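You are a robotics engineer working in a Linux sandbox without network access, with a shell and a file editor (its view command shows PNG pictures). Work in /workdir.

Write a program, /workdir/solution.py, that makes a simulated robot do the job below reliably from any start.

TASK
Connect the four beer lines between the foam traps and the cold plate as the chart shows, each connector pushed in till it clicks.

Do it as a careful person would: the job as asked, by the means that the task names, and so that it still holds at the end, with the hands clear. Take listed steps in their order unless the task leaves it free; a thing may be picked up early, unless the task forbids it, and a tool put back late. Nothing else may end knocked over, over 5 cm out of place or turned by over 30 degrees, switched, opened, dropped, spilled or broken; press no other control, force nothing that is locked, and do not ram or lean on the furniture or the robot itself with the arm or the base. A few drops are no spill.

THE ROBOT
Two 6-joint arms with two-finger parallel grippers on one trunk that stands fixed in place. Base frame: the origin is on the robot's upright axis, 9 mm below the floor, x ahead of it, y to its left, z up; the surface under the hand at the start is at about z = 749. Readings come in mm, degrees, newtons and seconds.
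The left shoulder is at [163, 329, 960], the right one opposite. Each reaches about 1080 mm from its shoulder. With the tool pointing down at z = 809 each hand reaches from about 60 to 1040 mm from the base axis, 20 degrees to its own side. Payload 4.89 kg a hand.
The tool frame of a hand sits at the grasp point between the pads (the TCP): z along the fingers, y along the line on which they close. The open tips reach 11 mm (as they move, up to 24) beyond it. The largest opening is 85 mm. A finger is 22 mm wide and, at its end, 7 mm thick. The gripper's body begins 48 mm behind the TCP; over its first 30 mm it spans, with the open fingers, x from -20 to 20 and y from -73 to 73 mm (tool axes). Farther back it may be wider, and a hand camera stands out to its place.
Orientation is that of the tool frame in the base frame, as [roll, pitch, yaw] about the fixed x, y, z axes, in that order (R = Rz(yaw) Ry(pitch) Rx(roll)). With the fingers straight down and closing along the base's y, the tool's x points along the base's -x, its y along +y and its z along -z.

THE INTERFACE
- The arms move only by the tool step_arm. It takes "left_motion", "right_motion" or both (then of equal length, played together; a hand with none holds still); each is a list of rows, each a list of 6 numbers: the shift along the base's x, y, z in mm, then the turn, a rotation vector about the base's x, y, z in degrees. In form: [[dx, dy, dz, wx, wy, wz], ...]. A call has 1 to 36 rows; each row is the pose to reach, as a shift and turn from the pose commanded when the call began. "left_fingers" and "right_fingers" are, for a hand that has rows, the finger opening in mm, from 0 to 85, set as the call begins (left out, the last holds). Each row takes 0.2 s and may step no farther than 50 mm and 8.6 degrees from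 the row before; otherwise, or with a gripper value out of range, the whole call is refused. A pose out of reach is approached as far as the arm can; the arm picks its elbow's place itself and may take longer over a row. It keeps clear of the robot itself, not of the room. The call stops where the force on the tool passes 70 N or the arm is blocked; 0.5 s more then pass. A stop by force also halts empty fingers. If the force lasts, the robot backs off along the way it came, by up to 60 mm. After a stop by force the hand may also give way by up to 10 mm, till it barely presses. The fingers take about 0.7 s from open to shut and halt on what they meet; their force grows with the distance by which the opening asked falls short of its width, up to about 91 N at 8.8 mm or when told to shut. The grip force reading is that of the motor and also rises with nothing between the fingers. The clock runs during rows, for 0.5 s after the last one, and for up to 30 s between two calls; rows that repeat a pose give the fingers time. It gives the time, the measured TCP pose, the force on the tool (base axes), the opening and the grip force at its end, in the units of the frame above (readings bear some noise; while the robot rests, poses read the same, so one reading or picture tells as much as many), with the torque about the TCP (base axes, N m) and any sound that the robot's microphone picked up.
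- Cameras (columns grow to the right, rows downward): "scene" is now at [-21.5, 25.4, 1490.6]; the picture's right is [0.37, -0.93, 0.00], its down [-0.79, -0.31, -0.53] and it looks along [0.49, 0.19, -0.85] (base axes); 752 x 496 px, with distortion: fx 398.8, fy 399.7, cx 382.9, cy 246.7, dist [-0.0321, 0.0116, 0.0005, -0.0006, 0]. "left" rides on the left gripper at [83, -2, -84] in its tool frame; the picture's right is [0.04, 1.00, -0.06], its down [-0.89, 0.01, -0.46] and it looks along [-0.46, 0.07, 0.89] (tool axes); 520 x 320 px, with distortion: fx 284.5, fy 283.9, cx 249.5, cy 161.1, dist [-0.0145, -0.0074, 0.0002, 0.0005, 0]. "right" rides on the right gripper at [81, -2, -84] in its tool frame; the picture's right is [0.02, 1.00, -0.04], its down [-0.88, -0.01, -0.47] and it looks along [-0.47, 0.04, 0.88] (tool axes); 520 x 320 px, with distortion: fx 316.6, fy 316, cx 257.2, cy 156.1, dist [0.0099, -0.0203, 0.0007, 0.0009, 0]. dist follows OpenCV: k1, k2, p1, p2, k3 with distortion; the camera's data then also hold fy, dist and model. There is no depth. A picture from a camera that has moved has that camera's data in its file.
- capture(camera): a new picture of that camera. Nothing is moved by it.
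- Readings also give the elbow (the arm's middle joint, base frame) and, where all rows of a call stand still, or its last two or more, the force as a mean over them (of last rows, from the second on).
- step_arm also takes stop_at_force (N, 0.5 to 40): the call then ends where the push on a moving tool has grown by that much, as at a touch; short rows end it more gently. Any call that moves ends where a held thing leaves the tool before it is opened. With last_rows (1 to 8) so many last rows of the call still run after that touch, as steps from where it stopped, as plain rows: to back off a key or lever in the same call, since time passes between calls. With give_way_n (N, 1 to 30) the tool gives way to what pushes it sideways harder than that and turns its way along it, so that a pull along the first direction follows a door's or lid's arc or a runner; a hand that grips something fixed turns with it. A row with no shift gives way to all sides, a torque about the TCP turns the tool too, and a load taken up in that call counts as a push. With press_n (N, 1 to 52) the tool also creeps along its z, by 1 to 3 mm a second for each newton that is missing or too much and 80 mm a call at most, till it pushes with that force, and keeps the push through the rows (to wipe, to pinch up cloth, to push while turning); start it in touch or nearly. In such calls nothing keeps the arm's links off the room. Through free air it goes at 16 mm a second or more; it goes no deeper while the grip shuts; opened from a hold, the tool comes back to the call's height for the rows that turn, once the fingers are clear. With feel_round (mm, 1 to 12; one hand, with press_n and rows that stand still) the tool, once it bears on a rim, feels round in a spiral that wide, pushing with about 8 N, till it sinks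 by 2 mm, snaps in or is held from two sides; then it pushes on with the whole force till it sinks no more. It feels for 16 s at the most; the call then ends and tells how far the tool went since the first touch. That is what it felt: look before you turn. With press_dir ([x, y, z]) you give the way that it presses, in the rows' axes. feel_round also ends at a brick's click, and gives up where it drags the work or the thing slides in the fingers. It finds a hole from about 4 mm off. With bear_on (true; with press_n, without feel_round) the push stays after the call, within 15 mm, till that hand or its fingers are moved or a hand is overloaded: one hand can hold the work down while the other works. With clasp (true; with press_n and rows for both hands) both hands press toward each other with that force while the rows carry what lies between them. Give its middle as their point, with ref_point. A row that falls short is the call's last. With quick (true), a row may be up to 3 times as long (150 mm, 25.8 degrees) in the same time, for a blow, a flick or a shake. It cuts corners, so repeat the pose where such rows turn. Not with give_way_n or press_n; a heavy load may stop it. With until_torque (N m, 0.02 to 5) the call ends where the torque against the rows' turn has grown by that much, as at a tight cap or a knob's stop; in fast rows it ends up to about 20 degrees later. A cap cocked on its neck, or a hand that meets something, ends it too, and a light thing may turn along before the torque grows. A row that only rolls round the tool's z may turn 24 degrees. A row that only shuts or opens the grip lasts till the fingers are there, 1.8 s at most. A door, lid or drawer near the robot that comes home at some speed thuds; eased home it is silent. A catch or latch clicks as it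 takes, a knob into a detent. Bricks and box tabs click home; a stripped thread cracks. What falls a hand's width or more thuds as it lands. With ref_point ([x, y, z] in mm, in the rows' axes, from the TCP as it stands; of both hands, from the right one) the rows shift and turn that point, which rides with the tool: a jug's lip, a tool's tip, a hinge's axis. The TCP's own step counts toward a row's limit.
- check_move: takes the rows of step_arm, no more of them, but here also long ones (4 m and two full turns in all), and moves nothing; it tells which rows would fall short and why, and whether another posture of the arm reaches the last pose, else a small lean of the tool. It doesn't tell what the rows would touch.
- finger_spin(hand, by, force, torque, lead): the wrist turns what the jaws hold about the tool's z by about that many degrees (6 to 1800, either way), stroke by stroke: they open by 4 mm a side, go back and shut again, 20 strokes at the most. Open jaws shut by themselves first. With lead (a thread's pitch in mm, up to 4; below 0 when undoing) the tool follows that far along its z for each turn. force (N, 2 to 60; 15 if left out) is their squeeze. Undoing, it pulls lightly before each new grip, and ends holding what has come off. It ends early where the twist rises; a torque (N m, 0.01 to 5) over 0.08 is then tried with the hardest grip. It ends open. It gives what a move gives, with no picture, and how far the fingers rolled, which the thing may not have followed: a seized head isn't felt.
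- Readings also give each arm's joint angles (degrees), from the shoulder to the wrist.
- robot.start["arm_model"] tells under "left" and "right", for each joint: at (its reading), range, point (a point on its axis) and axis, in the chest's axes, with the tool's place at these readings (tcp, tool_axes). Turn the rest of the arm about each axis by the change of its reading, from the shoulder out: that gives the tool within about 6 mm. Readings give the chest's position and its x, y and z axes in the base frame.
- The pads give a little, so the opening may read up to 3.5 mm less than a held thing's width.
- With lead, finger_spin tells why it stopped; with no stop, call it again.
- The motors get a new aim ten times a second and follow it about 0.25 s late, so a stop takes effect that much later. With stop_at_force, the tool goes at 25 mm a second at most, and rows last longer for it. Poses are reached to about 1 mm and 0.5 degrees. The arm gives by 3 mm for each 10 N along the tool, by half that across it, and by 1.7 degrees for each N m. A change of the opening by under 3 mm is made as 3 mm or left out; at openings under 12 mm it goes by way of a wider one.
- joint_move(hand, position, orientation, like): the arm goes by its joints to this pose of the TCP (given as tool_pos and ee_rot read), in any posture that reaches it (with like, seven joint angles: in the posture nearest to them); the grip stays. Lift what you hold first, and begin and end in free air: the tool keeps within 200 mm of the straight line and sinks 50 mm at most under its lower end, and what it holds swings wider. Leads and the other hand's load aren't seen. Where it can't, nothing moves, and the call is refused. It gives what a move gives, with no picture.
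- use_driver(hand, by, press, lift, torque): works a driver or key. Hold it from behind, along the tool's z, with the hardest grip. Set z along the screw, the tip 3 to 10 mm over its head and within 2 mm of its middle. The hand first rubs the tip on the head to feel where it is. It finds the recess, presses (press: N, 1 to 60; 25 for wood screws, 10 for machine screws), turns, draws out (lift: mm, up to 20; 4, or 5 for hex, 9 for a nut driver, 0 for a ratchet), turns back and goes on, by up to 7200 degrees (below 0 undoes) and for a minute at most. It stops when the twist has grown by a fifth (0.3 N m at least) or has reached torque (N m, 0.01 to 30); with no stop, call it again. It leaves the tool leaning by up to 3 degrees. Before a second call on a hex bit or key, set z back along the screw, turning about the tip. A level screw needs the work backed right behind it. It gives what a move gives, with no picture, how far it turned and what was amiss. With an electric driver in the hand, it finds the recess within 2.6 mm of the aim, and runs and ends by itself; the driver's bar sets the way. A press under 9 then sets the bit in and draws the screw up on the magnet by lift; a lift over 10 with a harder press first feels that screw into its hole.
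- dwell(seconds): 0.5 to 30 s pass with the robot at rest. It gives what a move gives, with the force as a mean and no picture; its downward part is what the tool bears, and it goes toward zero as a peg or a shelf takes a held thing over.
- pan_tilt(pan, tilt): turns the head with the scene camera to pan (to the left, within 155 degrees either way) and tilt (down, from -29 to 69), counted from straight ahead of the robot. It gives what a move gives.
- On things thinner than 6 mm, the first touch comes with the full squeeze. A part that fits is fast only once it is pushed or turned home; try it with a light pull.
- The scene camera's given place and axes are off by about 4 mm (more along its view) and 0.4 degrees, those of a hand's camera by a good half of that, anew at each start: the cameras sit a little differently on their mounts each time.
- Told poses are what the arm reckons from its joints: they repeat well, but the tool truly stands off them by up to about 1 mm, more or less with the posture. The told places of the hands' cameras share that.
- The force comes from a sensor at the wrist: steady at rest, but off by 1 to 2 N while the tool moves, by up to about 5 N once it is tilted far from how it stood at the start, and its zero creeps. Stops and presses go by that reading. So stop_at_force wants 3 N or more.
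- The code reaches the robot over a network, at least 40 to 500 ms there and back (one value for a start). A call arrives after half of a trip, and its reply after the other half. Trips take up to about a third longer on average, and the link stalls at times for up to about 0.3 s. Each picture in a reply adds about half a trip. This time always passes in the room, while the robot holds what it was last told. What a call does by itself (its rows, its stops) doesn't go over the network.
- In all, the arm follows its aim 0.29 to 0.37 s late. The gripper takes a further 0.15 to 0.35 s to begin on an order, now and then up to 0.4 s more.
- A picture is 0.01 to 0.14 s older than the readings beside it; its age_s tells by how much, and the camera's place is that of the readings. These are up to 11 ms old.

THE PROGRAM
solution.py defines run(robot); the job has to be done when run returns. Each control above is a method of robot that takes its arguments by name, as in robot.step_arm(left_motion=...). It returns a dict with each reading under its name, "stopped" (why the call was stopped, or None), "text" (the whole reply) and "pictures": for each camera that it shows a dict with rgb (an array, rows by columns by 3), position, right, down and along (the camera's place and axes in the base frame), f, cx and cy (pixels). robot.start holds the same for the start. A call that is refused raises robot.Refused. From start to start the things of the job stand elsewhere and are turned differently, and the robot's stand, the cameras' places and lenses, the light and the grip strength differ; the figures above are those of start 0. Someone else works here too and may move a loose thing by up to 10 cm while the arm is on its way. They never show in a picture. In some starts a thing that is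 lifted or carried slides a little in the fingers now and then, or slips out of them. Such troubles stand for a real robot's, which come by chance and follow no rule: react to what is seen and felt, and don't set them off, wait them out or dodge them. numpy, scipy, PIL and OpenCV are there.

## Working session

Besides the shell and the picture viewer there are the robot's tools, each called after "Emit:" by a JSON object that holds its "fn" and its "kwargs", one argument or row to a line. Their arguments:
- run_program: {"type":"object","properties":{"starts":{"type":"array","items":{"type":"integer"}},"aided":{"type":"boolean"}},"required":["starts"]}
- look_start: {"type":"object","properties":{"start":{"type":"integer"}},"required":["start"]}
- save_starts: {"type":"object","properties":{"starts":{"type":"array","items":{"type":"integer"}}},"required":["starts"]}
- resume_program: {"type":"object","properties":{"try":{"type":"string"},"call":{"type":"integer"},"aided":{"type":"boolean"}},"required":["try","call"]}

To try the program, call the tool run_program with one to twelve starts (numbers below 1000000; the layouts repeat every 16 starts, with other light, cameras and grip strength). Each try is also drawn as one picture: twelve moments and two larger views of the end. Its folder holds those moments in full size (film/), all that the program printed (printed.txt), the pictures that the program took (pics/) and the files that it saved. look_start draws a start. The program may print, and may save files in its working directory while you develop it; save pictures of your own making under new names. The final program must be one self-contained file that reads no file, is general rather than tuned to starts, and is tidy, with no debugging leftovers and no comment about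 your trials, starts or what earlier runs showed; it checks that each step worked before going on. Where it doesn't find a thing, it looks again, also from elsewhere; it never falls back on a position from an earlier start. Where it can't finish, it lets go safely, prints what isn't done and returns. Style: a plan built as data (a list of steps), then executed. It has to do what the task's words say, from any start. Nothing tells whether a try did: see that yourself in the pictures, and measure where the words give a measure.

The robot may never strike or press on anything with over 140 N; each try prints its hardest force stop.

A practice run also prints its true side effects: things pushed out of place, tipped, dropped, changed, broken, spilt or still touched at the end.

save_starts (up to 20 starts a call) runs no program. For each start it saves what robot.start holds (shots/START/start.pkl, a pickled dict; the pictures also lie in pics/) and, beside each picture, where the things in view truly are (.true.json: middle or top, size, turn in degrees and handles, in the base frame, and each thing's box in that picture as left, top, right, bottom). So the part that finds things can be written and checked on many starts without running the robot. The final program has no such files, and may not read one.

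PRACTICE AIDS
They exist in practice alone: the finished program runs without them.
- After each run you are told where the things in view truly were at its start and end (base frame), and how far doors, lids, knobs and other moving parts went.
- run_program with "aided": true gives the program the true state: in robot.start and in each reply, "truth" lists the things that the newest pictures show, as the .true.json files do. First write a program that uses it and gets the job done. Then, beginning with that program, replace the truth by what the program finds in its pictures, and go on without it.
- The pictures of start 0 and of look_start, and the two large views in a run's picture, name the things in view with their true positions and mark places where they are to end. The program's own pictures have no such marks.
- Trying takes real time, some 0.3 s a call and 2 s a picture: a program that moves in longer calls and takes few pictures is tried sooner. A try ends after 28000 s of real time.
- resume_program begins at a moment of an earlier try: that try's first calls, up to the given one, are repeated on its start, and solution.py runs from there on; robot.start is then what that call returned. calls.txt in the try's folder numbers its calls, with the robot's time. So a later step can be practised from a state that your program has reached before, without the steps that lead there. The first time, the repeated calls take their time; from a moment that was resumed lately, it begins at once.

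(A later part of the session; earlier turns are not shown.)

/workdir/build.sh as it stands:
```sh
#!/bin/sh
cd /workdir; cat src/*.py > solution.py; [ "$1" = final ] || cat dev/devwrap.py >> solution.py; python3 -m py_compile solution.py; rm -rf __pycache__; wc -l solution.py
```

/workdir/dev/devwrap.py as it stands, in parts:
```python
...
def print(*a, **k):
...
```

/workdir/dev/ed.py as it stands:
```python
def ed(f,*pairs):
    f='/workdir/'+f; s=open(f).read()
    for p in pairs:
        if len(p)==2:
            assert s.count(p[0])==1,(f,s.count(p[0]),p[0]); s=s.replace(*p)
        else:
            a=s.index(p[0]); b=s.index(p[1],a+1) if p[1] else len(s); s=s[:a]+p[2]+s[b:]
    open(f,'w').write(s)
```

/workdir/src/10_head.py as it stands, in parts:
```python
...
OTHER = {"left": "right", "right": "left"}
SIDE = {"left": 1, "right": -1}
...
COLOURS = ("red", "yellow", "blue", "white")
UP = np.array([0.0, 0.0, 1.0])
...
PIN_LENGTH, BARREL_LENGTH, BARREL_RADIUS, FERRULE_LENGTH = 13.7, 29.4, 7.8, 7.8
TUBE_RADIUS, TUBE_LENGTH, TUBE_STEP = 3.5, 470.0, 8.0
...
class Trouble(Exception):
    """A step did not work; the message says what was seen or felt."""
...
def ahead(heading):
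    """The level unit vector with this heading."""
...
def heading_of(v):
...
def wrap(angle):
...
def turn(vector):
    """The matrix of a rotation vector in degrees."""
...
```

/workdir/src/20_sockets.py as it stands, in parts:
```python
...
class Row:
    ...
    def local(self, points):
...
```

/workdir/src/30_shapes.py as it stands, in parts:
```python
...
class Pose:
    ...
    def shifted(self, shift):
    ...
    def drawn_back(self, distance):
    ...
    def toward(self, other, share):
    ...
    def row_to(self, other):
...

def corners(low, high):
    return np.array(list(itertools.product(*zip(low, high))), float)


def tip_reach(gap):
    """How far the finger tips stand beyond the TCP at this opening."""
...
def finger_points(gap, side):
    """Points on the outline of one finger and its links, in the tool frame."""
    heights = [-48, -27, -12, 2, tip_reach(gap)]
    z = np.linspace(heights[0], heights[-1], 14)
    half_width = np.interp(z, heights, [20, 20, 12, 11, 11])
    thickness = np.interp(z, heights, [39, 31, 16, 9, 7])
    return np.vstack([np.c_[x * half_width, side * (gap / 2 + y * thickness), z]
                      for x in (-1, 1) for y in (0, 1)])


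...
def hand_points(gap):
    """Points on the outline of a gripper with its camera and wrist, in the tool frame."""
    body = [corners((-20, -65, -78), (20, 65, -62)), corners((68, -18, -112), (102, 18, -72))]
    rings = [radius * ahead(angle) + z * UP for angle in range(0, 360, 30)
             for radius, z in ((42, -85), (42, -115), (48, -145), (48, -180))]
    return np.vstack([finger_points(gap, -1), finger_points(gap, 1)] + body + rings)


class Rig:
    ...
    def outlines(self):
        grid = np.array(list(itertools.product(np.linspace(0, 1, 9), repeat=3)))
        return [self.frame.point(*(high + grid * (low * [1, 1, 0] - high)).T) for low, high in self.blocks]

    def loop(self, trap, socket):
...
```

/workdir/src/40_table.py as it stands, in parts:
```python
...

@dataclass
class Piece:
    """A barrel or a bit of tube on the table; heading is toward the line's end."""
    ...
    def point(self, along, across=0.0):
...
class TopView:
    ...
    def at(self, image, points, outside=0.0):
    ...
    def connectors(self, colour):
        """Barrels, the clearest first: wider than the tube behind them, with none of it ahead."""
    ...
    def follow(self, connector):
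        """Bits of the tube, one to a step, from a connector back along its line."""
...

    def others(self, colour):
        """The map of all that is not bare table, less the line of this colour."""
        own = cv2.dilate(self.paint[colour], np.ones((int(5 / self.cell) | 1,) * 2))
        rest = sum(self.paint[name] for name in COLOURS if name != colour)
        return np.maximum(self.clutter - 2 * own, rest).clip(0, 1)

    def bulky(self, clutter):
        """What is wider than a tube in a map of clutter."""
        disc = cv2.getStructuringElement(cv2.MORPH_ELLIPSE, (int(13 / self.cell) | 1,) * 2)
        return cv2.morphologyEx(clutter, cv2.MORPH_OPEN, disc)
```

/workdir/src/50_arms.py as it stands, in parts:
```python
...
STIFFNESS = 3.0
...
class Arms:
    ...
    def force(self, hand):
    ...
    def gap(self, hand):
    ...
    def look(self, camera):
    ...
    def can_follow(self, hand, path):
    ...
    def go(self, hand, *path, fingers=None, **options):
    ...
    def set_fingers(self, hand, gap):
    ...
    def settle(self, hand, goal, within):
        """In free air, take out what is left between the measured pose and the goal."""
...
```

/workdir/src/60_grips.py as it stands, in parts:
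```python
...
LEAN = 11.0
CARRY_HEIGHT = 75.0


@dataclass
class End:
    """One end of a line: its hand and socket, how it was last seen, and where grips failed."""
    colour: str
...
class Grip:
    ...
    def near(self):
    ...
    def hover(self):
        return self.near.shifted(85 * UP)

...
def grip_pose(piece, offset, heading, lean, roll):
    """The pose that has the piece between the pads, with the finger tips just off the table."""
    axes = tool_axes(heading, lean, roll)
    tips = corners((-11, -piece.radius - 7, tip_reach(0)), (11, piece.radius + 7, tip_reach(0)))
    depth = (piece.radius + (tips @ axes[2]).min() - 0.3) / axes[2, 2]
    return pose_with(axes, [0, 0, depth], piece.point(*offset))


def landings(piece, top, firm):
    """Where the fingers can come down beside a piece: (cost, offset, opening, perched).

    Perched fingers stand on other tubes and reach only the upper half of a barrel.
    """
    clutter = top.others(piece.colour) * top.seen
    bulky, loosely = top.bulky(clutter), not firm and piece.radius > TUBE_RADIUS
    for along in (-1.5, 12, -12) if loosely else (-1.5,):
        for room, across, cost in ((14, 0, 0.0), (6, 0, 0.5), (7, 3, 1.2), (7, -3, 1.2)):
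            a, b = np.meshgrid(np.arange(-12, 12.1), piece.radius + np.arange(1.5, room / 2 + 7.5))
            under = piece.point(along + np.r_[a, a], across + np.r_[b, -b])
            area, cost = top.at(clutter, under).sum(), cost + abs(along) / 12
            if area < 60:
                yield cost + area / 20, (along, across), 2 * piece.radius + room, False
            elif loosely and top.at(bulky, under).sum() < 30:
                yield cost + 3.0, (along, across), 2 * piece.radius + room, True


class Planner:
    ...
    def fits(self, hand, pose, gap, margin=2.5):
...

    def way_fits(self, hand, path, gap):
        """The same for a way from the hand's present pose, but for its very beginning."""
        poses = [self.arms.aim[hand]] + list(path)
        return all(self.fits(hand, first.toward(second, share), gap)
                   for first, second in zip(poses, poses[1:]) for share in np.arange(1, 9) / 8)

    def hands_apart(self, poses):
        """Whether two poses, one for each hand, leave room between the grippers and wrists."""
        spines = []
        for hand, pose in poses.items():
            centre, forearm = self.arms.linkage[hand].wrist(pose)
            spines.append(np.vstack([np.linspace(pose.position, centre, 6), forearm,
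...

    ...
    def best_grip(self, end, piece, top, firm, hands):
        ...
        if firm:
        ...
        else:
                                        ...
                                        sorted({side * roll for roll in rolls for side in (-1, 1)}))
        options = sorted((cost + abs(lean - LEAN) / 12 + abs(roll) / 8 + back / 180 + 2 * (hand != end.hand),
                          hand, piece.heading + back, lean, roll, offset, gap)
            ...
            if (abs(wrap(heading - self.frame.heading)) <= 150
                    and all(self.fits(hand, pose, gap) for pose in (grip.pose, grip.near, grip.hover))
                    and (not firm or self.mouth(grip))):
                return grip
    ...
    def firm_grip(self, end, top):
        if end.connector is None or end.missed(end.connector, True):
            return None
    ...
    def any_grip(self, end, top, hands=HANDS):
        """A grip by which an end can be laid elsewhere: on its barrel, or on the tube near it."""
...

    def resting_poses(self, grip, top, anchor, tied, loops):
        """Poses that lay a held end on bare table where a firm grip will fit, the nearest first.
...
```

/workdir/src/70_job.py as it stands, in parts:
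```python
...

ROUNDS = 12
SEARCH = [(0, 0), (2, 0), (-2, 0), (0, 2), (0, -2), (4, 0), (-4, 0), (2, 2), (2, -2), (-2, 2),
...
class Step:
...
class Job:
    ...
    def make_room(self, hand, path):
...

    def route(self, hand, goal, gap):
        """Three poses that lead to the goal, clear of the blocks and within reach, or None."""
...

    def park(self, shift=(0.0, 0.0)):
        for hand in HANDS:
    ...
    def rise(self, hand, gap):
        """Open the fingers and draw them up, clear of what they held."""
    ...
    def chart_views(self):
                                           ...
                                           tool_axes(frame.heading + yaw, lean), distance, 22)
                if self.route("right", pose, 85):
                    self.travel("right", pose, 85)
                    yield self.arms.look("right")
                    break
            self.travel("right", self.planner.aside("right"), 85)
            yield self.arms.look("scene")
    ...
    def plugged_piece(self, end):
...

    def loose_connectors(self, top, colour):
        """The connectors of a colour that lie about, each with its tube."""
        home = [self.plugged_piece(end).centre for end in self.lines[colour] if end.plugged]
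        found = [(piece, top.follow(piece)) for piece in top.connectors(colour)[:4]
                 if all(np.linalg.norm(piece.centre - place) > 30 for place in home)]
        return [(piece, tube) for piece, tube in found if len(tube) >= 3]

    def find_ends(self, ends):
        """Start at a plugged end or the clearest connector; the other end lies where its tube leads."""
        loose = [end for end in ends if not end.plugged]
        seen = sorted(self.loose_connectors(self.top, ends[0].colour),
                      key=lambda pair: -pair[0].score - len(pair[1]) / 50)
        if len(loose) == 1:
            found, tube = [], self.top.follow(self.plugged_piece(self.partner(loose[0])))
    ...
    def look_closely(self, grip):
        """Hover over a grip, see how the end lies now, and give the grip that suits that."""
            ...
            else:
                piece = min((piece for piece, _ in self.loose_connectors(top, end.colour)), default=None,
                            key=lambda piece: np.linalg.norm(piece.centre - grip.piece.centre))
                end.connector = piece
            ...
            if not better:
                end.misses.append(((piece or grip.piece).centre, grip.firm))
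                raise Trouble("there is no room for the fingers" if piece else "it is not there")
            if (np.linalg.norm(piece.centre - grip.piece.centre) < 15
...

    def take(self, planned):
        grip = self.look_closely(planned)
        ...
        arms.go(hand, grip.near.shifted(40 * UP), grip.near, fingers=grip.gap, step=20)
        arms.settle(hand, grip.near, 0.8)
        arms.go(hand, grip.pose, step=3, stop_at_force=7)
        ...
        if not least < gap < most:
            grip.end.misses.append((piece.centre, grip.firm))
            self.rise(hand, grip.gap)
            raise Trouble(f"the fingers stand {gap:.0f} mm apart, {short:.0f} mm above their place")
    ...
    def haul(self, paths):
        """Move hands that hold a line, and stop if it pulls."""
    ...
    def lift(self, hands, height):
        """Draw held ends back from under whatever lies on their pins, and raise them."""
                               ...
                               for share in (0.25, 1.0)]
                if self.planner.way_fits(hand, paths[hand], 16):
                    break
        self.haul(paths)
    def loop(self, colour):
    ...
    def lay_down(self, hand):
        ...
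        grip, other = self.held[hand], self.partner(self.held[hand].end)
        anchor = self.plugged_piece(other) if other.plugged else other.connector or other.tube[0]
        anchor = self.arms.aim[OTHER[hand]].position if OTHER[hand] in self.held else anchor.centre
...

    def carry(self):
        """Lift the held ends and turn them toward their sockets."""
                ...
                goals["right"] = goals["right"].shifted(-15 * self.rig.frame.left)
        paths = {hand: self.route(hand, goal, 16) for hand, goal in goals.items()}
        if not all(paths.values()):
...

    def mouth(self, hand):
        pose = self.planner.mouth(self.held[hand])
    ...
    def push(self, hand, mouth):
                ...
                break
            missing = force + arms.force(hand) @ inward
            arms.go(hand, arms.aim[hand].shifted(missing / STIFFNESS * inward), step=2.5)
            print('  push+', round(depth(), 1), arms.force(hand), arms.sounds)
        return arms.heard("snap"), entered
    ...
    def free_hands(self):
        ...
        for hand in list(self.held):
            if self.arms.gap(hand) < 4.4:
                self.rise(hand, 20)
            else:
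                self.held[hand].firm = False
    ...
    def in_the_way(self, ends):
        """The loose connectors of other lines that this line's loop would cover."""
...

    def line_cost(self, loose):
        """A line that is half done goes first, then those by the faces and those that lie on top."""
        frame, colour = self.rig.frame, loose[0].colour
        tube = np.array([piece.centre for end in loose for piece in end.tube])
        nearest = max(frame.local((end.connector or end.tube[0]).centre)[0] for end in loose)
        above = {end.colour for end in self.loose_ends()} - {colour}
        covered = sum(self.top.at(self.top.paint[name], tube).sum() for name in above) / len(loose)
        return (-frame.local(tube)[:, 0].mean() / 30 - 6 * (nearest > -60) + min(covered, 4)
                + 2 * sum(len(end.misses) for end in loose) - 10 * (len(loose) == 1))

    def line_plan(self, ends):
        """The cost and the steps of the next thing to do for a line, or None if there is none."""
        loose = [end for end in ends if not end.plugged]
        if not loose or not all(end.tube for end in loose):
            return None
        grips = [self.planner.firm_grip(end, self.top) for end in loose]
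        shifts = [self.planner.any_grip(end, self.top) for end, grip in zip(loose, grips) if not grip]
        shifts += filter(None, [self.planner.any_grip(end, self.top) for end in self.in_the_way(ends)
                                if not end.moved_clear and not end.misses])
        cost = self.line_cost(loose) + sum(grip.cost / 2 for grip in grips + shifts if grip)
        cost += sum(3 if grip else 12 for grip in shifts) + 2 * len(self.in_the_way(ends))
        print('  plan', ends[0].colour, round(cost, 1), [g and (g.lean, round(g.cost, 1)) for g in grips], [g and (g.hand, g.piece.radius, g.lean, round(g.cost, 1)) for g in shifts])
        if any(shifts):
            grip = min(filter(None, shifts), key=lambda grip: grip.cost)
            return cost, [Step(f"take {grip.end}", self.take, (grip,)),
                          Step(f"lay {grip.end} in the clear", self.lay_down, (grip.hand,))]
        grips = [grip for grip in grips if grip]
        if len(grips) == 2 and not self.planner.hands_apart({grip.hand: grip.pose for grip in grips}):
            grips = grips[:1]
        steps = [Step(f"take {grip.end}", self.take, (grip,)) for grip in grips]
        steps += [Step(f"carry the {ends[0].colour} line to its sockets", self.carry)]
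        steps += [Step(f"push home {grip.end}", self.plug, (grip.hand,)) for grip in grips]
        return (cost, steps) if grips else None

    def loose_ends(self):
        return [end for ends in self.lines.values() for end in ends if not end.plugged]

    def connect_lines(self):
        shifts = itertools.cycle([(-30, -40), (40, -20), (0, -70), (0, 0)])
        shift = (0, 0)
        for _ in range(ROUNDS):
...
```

```bash
cd /workdir && PYTHONPATH=dev:$PYTHONPATH python3 - <<'E'
from ed import ed
ed('src/30_shapes.py',
("""    return np.vstack([np.c_[x * half_width, side * (gap / 2 + y * thickness), z]
                      for x in (-1, 1) for y in (0, 1)])
""","""    outline = [(x, y) for x in (-1, 1) for y in (0, 0.5, 1)] + [(x, 1) for x in (-0.5, 0, 0.5)]
    return np.vstack([np.c_[x * half_width, side * (gap / 2 + y * thickness), z]
                      for x, y in outline])
"""),
("""def corners(low, high):
    return np.array(list(itertools.product(*zip(low, high))), float)
""","""def box_points(low, high, counts=(2, 2, 2)):
    return np.array(list(itertools.product(*map(np.linspace, low, high, counts))))
"""),
("""    body = [corners((-20, -65, -78), (20, 65, -62)), corners((68, -18, -112), (102, 18, -72))]
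    rings = [radius * ahead(angle) + z * UP for angle in range(0, 360, 30)
""","""    body = [box_points((-20, -65, -78), (20, 65, -62), (4, 9, 2)),
            box_points((68, -18, -112), (102, 18, -72), (3, 3, 3))]
    rings = [radius * ahead(angle) + z * UP for angle in range(0, 360, 20)
"""),
("""        grid = np.array(list(itertools.product(np.linspace(0, 1, 9), repeat=3)))
        return [self.frame.point(*(high + grid * (low * [1, 1, 0] - high)).T) for low, high in self.blocks]
""","""        return [self.frame.point(*box_points(low * [1, 1, 0], high, (9, 9, 9)).T)
                for low, high in self.blocks]
"""))
ed('src/40_table.py',
("    def others(self, colour):",None,'''    def others(self, colour):
        """The map of all that is not bare table, less the line of this colour."""
        own = cv2.dilate(self.paint[colour], np.ones((int(5 / self.cell) | 1,) * 2))
        rest = sum(self.paint[name] for name in COLOURS if name != colour)
        rest += self.wider_than(self.paint[colour], 24)
        return np.maximum(self.clutter - 2 * own, rest).clip(0, 1)

    def wider_than(self, image, width):
        disc = cv2.getStructuringElement(cv2.MORPH_ELLIPSE, (int(width / self.cell) | 1,) * 2)
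        return cv2.morphologyEx(image, cv2.MORPH_OPEN, disc)

'''))
ed('src/60_grips.py',
("tips = corners((-11, -piece.radius - 7, tip_reach(0)), (11, piece.radius + 7, tip_reach(0)))","tips = box_points((-11, -piece.radius - 7, tip_reach(0)), (11, piece.radius + 7, tip_reach(0)))"),
("        return self.near.shifted(85 * UP)","        return self.pose.drawn_back(80).shifted(25 * UP)"),
("top.bulky(clutter)","top.wider_than(clutter, 13)"),
("for along in (-1.5, 12, -12) if loosely else (-1.5,):","for along in (-3, 11, -13) if loosely else (-3,):"),
("    def way_fits(self, hand, path, gap):","    def hands_apart",'''    def leg_fits(self, hand, first, second, gap, margin=2.5):
        """The same for the straight way between two poses, but for its very beginning."""
        span = first.row_to(second)
        count = int(max(np.linalg.norm(span[:3]) / 16, np.linalg.norm(span[3:]) / 6) + 0.99)
        return all(self.fits(hand, first.toward(second, (k + 1) / count), gap, margin)
                   for k in range(count))

    def ways(self, hand, goal, gap):
        """Ways of three poses from where a hand is to a goal, the most direct first."""
        start = self.arms.aim[hand]

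        def beside(pose, detour):
            return pose.shifted(self.frame.point(*detour) - self.frame.middle)

        @functools.lru_cache(maxsize=None)
        def leaves(detour):
            return self.leg_fits(hand, start, beside(start, detour), gap)

        @functools.lru_cache(maxsize=None)
        def arrives(detour):
            return self.leg_fits(hand, goal, beside(goal, detour), gap)

        for out, back in DETOUR_PAIRS:
            path = [beside(start, out), beside(goal, back), goal]
            if leaves(out) and arrives(back) and self.leg_fits(hand, *path[:2], gap, 10.0):
                yield path

'''),
("CARRY_HEIGHT = 75.0\n","""CARRY_HEIGHT = 75.0
# Steps aside (inward, left, up) at the beginning and at the end of a way, the shortest first.
DETOURS = list(itertools.product((0, -35, -80, 40), (0, -70), (0, 45, 100, 170)))
DETOUR_PAIRS = sorted(itertools.product(DETOURS, repeat=2),
                      key=lambda pair: np.linalg.norm(pair, axis=1).sum())
"""),
("+ 2 * (hand != end.hand),","+ 5 * (hand != end.hand),"),
("                    and all(self.fits(hand, pose, gap) for pose in (grip.pose, grip.near, grip.hover))\n",
 "                    and self.fits(hand, grip.pose, gap) and self.fits(hand, grip.hover, 36)\n                    and self.leg_fits(hand, grip.pose, grip.hover, gap)\n"),
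("    def resting_poses(",None,'''    def resting_poses(self, grip, top, far_end, tied, loops):
        """Poses that lay a held end on bare table where a firm grip will fit, the best first.

        Unless it is tied, the line's far end is pushed or drawn along. The loops are where other
        lines will lie. Each pose comes with the way that the connector will point.
        """
        piece, hand, loops = grip.piece, grip.end.hand, cKDTree(loops)

        def exposure(points):
            outside = abs(self.frame.local(points)[:, 1]) - 255
            return (outside.clip(0) + (42 - loops.query(points)[0]).clip(0)) / 6

        room = ndimage.distance_transform_edt(np.pad(top.others(piece.colour) < 0.5, 1))
        room = room[1:-1, 1:-1] * top.cell
        x, y, way = box_points((-215, -288, -30), (-47, 288, 135), (15, 49, 12)).T
        centres = self.frame.point(x, SIDE[hand] * y, BARREL_RADIUS)
        headings = self.frame.heading + SIDE[hand] * way
        free = np.min([top.at(room, centres + along * ahead(headings)) + slack for along, slack
                       in ((-45, 16), (-25, 8), (-10, 0), (10, 0), (30, 8))], axis=0)
        places = centres - grip.lead * ahead(headings) + (piece.radius - BARREL_RADIUS) * UP
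        turns, moves = wrap(headings - piece.heading), np.linalg.norm(places - piece.centre, axis=1)
        spans = np.linalg.norm(centres - far_end.centre, axis=1)
        costs = (moves / 60 + 3 * (moves < 20) + abs(turns) / 35 + abs(way - 90) / 90
                 + (36 - free).clip(0) / 5 + (200 - y).clip(0) / 60 + exposure(centres))
        if tied:
            costs += (spans - TUBE_LENGTH + 50).clip(0) / 4
        else:
            span = np.linalg.norm(piece.point(grip.lead) - far_end.centre)
            pushes = 0.9 * (span - spans).clip(0) - (spans - max(span, TUBE_LENGTH)).clip(0)
            costs += exposure(far_end.point(pushes))
        for k in np.argsort(costs)[:4000]:
            spin = turn(turns[k] * UP)
            pose = Pose(places[k] + spin @ (grip.pose.position - piece.centre), spin @ grip.pose.axes)
            laid = Piece(piece.colour, centres[k], headings[k], 1.0)
            if (abs(wrap(heading_of(-pose.axes[:, 0]) - self.frame.heading)) <= 155
                    and self.easy_to_take(hand, laid)
                    and all(self.fits(grip.hand, pose.shifted(up * UP), grip.gap) for up in (0, 100))):
                yield pose, ahead(headings[k])

    def easy_to_take(self, hand, connector):
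        """Whether a firm grip fits even if the connector comes to lie a little off."""
        return any(all(self.fits(hand, pose.shifted(shift * self.frame.inward), 30)
                       for shift in (-10, 10))
                   for pose in (grip_pose(connector, (0, 0), connector.heading, 16, roll)
                                for roll in (6, -6)))


'''))
ed('src/70_job.py',
("ROUNDS = 12","ROUNDS = 16"),
("    def route(self","    def park(",'''    def route(self, hand, goal, gap, alone=False):
        """A way to the goal that the arm can follow. The other hand steps aside if it has to."""
        for path in itertools.islice(self.planner.ways(hand, goal, gap), 0, 40, 8):
            if not alone:
                self.make_room(hand, path)
            if self.arms.can_follow(hand, path):
                return path
        raise Trouble(f"the {hand} hand finds no free way")

    def travel(self, hand, goal, gap, alone=False):
        """Take an empty hand to a pose through free air; its fingers open only on arrival."""
        narrow = min(gap, round(self.arms.gap(hand)))
        stopped = self.arms.go(hand, *self.route(hand, goal, narrow, alone), fingers=narrow)
        if stopped or np.linalg.norm(self.arms.pose(hand).position - goal.position) > 8:
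            self.arms.aim[hand] = self.arms.pose(hand)
            raise Trouble(f"the {hand} hand did not arrive ({stopped})")
        if gap > narrow + 3:
            self.arms.set_fingers(hand, gap)

'''),
("""                if self.route("right", pose, 85):
                    self.travel("right", pose, 85)
                    yield self.arms.look("right")
                    break
""","""                if self.planner.fits("right", pose, 85, 12.0) and self.arms.can_follow("right", [pose]):
                    self.travel("right", pose, 85)
                    yield self.arms.look("right")
                    break
"""),
("    def loose_connectors(","    def find_ends",'''    def loose_connectors(self, top, colour):
        home = [self.plugged_piece(end).centre for end in self.lines[colour] if end.plugged]
        return [piece for piece in top.connectors(colour)[:4]
                if all(np.linalg.norm(piece.centre - place) > 30 for place in home)]

'''),
("""        seen = sorted(self.loose_connectors(self.top, ends[0].colour),
                      key=lambda pair: -pair[0].score - len(pair[1]) / 50)
""","""        seen = [(piece, self.top.follow(piece))
                for piece in self.loose_connectors(self.top, ends[0].colour)]
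        seen = sorted((pair for pair in seen if len(pair[1]) >= 3),
                      key=lambda pair: -pair[0].score - len(pair[1]) / 50)
"""),
("""                piece = min((piece for piece, _ in self.loose_connectors(top, end.colour)), default=None,
""","""                piece = min(self.loose_connectors(top, end.colour), default=None,
"""),
("""                end.misses.append(((piece or grip.piece).centre, grip.firm))
""",""),
("    def take(self, planned):","        arms.settle(hand, grip.near",'''    def take(self, grip):
        try:
            grip = self.look_closely(grip)
            self.close_on(grip)
        except Trouble:
            grip.end.misses.append((grip.piece.centre, grip.firm))
            raise

    def close_on(self, grip):
        arms, hand, piece = self.arms, grip.hand, grip.piece
        arms.go(hand, grip.hover.toward(grip.near, 0.4), grip.near, fingers=grip.gap, step=20)
'''),
("""            grip.end.misses.append((piece.centre, grip.firm))
            self.rise""","""            self.rise"""),
("""                if self.planner.way_fits(hand, paths[hand], 16):
""","""                if all(self.planner.fits(hand, pose, 16) for pose in paths[hand]):
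"""),
("        anchor = self.plugged_piece(other)","    def carry(",'''        far_end = self.plugged_piece(other) if other.plugged else other.connector or other.tube[0]
        if OTHER[hand] in self.held:
            far_end = replace(far_end, centre=self.arms.aim[OTHER[hand]].position)
        loops = np.vstack([self.loop(colour) for colour in COLOURS if colour != other.colour])
        places = self.planner.resting_poses(grip, self.top, far_end,
                                            other.plugged or OTHER[hand] in self.held, loops)
        height = 55 + 0.8 * grip.lead
        self.lift([hand], height)
        for pose, way in itertools.islice(places, 0, 40, 5):
            try:
                path = self.route(hand, pose.shifted(height * UP + 0.6 * grip.lead * way), 16)
            except Trouble:
                continue
            print('  lay', self.rig.frame.local(pose.position + grip.lead * way), np.array(grip.pose.row_to(pose)))
            self.haul({hand: path})
            self.arms.go(hand, pose.shifted(0.7 * UP), step=5, stop_at_force=8)
            self.rise(hand, grip.gap)
            grip.end.moved_clear = True
            grip.end.connector = Piece(other.colour, pose.position + grip.lead * way, heading_of(way), 0)
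            return
        raise Trouble("there is no free place for it")

'''),
("        paths = {hand: self.route(hand, goal, 16)","    def mouth(",'''        self.haul({hand: self.route(hand, goal, 16, alone=len(goals) == 2)
                   for hand, goal in goals.items()})

'''),
("""            missing = force + arms.force(hand) @ inward
            arms.go(hand, arms.aim[hand].shifted(missing / STIFFNESS * inward), step=2.5)
""","""            missing = force * inward + arms.force(hand)
            shift = (missing + 2 * (missing @ inward) * inward) / (3 * STIFFNESS)
            arms.go(hand, arms.aim[hand].shifted(shift), step=2.5)
"""),
("""            if self.arms.gap(hand) < 4.4:
                self.rise(hand, 20)
""","""            moved = np.linalg.norm(self.arms.pose(hand).position - self.held[hand].pose.position)
            if self.arms.gap(hand) < 4.4 or moved < 4:
                self.rise(hand, self.held[hand].gap)
"""),
("    def line_cost(","    def loose_ends",'''    def line_cost(self, loose):
        """A line that is half done goes first, then those that lie on top or nearer the blocks."""
        tube = np.array([piece.centre for end in loose for piece in end.tube])
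        above = {end.colour for end in self.loose_ends()} - {loose[0].colour}
        covered = sum(self.top.at(self.top.paint[name], tube).sum() for name in above) / len(loose)
        return (min(covered, 4) - self.rig.frame.local(tube)[:, 0].mean() / 50
                + 2 * sum(len(end.misses) for end in loose) - 10 * (len(loose) == 1))

    def by_the_face(self, end):
        return self.rig.frame.local((end.connector or end.tube[0]).centre)[0] > -60

    def line_plan(self, ends):
        """The cost and the steps of the next thing to do for a line, or None if there is none."""
        loose = [end for end in ends if not end.plugged]
        if not loose or not all(end.tube for end in loose):
            return None
        grips = [self.planner.firm_grip(end, self.top) for end in loose]
        awkward = [end for end, grip in zip(loose, grips) if not grip]
        covered = [end for end in self.in_the_way(ends) if not end.moved_clear and not end.misses]
        shifts = [self.planner.any_grip(end, self.top) for end in awkward or covered]
        cost = (self.line_cost(loose) + sum(grip.cost / 2 for grip in grips + shifts if grip)
                + 4 * len(awkward) + 12 * shifts.count(None))
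        if any(shifts) and any(map(self.by_the_face, awkward)):
            cost -= 12
        else:
            cost += 7 * len(self.in_the_way(ends))
        print('  plan', ends[0].colour, round(cost, 1), [g and (g.lean, round(g.cost, 1)) for g in grips], [g and (g.end.colour, g.hand, g.piece.radius, g.lean, round(g.cost, 1)) for g in shifts])
        if any(shifts):
            grip = min(filter(None, shifts), key=lambda grip: grip.cost)
            return cost, [Step(f"take {grip.end}", self.take, (grip,)),
                          Step(f"lay {grip.end} in the clear", self.lay_down, (grip.hand,))]
        grips = [grip for grip in grips if grip]
        if len(grips) == 2 and not self.planner.hands_apart({grip.hand: grip.pose for grip in grips}):
            grips = grips[:1]
        steps = [Step(f"take {grip.end}", self.take, (grip,)) for grip in grips]
        steps += [Step(f"carry the {ends[0].colour} line to its sockets", self.carry)]
        steps += [Step(f"push home {grip.end}", self.plug, (grip.hand,)) for grip in grips]
        return (cost, steps) if grips else None

'''))
E
sed -i 's/^@dataclass$/@dataclass(eq=False)/' src/*.py; cat dev/fake.py; cat src/20_sockets.py | sed -n 1,45p
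```

```text
# offline planning on the first survey of a run
from lib import *
import time
DEV={}
class R:
    class Refused(Exception): pass
for d in sys.argv[1:]:
    d,_,k=d.partition(':'); k=int(k or 0)
    L,I,rig=load_run(d); n=int(d.split('start')[1])%16; R.start=shot(n if n!=10 else 26); job=Job(R); job.use_rig(*rig.rows.values())
    chart={'red':[0,1],'yellow':[1,0],'blue':[2,3],'white':[3,2]}
    job.lines={c:[End(c,h,s) for h,s in zip(HANDS,v)] for c,v in chart.items()}
    job.top=top=TopView(rig.frame,*WORK_AREA,2.0); t=time.time()
    for e in [e for e in L if e['kind']=='over' or 'survey' in e['stack']][2*k:2*k+2]: top.add(View(e['pic'],e['corr']),hiding(e['read'],rig))
    print(d)
    for ends in job.lines.values(): job.find_ends(ends)
    for ends in job.lines.values():
        p=job.line_plan(ends)
        if p and len(p[1])==2:
            g=p[1][0].arguments[0]; o=job.partner(g.end); q=next(job.planner.resting_poses(g,top,(o.connector or o.tube[0]).centre,False,np.vstack([job.loop(c) for c in COLOURS if c!=o.colour])),None); print('     lay',g.end,q and (rig.frame.local(q[0].position+g.lead*q[1]),np.array(g.pose.row_to(q[0]))))
    print(time.time()-t,[rig.frame.local(f(h).position) for h in HANDS for f in (job.planner.overview,job.planner.aside)])
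# ------------------------------------------------------------------------------------- sockets

@dataclass(eq=False)
class Row:
    """Four sockets on an upright face, numbered from the left; heading is the way in."""
    middle: np.ndarray
    heading: float
    pitch: float = SOCKET_PITCH
    score: float = 0.0

    @property
    def inward(self):
        return ahead(self.heading)

    @property
    def left(self):
        return ahead(self.heading + 90)

    @property
    def sockets(self):
        return self.middle + np.outer([1.5, 0.5, -0.5, -1.5], self.left) * self.pitch

    def point(self, inward, left, up):
        inward, left, up = (np.asarray(a, float)[..., None] for a in (inward, left, up))
        return self.middle + inward * self.inward + left * self.left + up * UP

    def local(self, points):
        return (points - self.middle) @ np.array([self.inward, self.left, UP]).T


def face_circle(row, radius, angles):
    """Offsets on the face of a row; angle 0 is up."""
    a = np.radians(np.asarray(angles, float))[..., None]
    return np.asarray(radius)[..., None] * (np.sin(a) * row.left + np.cos(a) * UP)


def dark_spots(view, height):
    """Dark blobs of a socket's size, placed on the level plane at this height."""
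    found = []
    for sigma in 1.3 * 1.35 ** np.arange(9):
        response = view.log_grey(1.7 * sigma) - view.log_grey(0.8 * sigma)
        peaks = (response == ndimage.maximum_filter(response, 5)) & (response > 0.04)
        pixels = np.argwhere(peaks)[:, ::-1].astype(float)
        if len(pixels):
            points = view.on_plane(pixels, height * UP)
```

```bash
cd /workdir && sed -i 's/if end.connector is None or end.missed(end.connector, True):/if end.connector is None or end.missed(end.connector, True) > 1:/' src/60_grips.py && sed -i 's/(o.connector or o.tube\[0\]).centre/(o.connector or o.tube[0])/' dev/fake.py && python3 dev/fake.py runs/012_start{0,1,2,8,13} | cut -c1-150 | grep -v "^  \(red\|yel\|blue\|white\)" && ./build.sh
```

```text
runs/012_start0
  plan red 3.1 [(11.0, 0.2), (11.0, 0.2)] []
  plan yellow 11.0 [None, (11.0, 0.3)] [('yellow', 'left', 7.8, 11.0, 2.9)]
     lay the yellow line's connector for PALE (array([-184. ,  242.4,   28.2]), array([20.3, 38.6,  0. , -0. ,  0. , 47.1]))
  plan blue -3.1 [(11.0, 2.8), None] [('blue', 'right', 7.8, 11.0, 3.6)]
     lay the blue line's connector for socket 4 (array([-140.4, -220.3,   30.1]), array([-109.2,  -13.3,    0. ,    0. ,   -0. ,   -9. ]))
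  plan white 4.1 [(11.0, 1.0), (11.0, 0.2)] []
1.6639606952667236 [array([-95.1, 172.6, 305.8]), array([-95.1, 172.6, 485.8]), array([ -97. , -168.7,  305.6]), array([ -97. , -398.7,  305.6])]
runs/012_start1
  plan red 12.5 [(11.0, 0.2), (11.0, 0.2)] [('blue', 'left', 7.8, 33, 5.5)]
     lay the blue line's connector for PORTER (array([-75.4, 219.2,  30.4]), array([-42.1,  20.2,   0. ,   0. ,  -0. ,  23.3]))
  plan yellow 13.3 [None, (11.0, 3.0)] [('yellow', 'left', 7.8, 11.0, 6.0)]
     lay the yellow line's connector for PALE (array([-132.2,  224.6,   30.1]), array([ 61.5, -18.4,   0. ,  -0. ,   0. ,  17.8]))
  plan blue -2.5 [None, (11.0, 1.6)] [('blue', 'left', 7.8, 33, 5.5)]
     lay the blue line's connector for PORTER (array([-75.4, 219.2,  30.4]), array([-42.1,  20.2,   0. ,   0. ,  -0. ,  23.3]))
  plan white 10.4 [None, (11.0, 0.2)] [('white', 'left', 7.8, 22, 5.6)]
     lay the white line's connector for CIDER (array([-137.2,  255.2,   30.1]), array([ 39.1, -23.7,   0. ,  -0. ,  -0. ,  11.8]))
2.5729610919952393 [array([-95.1, 169.9, 304.1]), array([-95.1, 169.9, 484.1]), array([ -98.3, -171.1,  306.9]), array([ -98.3, -401.1,  306.9])]
runs/012_start2
  plan red 1.0 [None, (11.0, 0.9)] [('red', 'left', 3.5, 22, 6.2)]
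     lay the red line's connector for ALE (array([-141.6,  240.7,   28.9]), array([-128. ,  -29.7,    0. ,   -0. ,    0. ,    1.5]))
  plan yellow 4.9 [(16, 0.7), (11.0, 0.3)] []
  plan blue 10.4 [(26, 1.5), (11.0, 0.2)] [('red', 'right', 7.8, 11.0, 0.9)]
     lay the red line's connector for socket 2 (array([ -69.3, -245.6,   26.4]), array([  47.7, -105.7,    0. ,   -0. ,   -0. ,    3.4]))
  plan white 17.8 [(11.0, 0.2), (11.0, 0.2)] [('red', 'right', 7.8, 11.0, 0.9), ('blue', 'right', 7.8, 11.0, 0.2)]
     lay the blue line's connector for socket 4 (array([-107. , -233.4,   26.4]), array([-36.7, -54.4,   0. ,  -0. ,   0. ,  -2.6]))
2.504603147506714 [array([-94.4, 169.2, 304.2]), array([-174.4,  169.2,  484.2]), array([ -96.8, -171.7,  308.6]), array([ -96.8, -401.7,  308.6])]
runs/012_start8
  plan red 1.5 [None, None] [('red', 'left', 7.8, 33, 6.2), ('red', 'right', 7.8, 0, 1.8)]
     lay the red line's connector for socket 2 (array([ -73.8, -262.6,   24.7]), array([-45.5, -18. ,   0. ,   0. ,   0. ,  12.3]))
  plan yellow 9.6 [None, (11.0, 0.8)] [('yellow', 'left', 7.8, 22, 3.2)]
     lay the yellow line's connector for PALE (array([-133.6,  193.7,   30.1]), array([  -5.5, -111.9,    0. ,   -0. ,   -0. ,   24.7]))
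  plan blue 2.7 [(11.0, 0.2), (11.0, 0.2)] []
  plan white 16.6 [None, (11.0, 0.2)] [('white', 'left', 7.8, 11.0, 3.1)]
     lay the white line's connector for CIDER (array([-109.6,  220.3,   30.1]), array([67.1, -6.1,  0. ,  0. , -0. ,  0. ]))
2.9598350524902344 [array([-98.3, 174.2, 307.9]), array([-98.3, 174.2, 487.9]), array([ -99.1, -170.3,  306.7]), array([ -99.1, -400.3,  306.7])]
runs/012_start13
  plan red 18.9 [(16, 0.7), None] [('red', 'right', 7.8, 0, 4.2)]
     lay the red line's connector for socket 2 (array([-143. , -237. ,   24.7]), array([-90.8, -23.5,   0. ,   0. ,   0. ,  -9.3]))
  plan yellow 5.7 [(11.0, 1.0), (11.0, 0.2)] []
  plan blue 17.2 [(11.0, 1.0), None] [('blue', 'right', 7.8, 11.0, 3.8)]
     lay the blue line's connector for socket 4 (array([-140. , -211.4,   26.4]), array([-40.9,  31.2,   0. ,   0. ,  -0. ,   3.9]))
  plan white 18.3 [None, (11.0, 0.2)] [('white', 'left', 7.8, 11.0, 2.5)]
     lay the white line's connector for CIDER (array([-107. ,  259.4,   26.4]), array([30.4, 36.1,  0. ,  0. , -0. ,  6.9]))
1.407747507095337 [array([-133.2,  168.4,  309.8]), array([-293.2,  168.4,  489.8]), array([ -93.5, -164.4,  305. ]), array([ -93.5, -394.4,  305. ])]
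1578 solution.py
```

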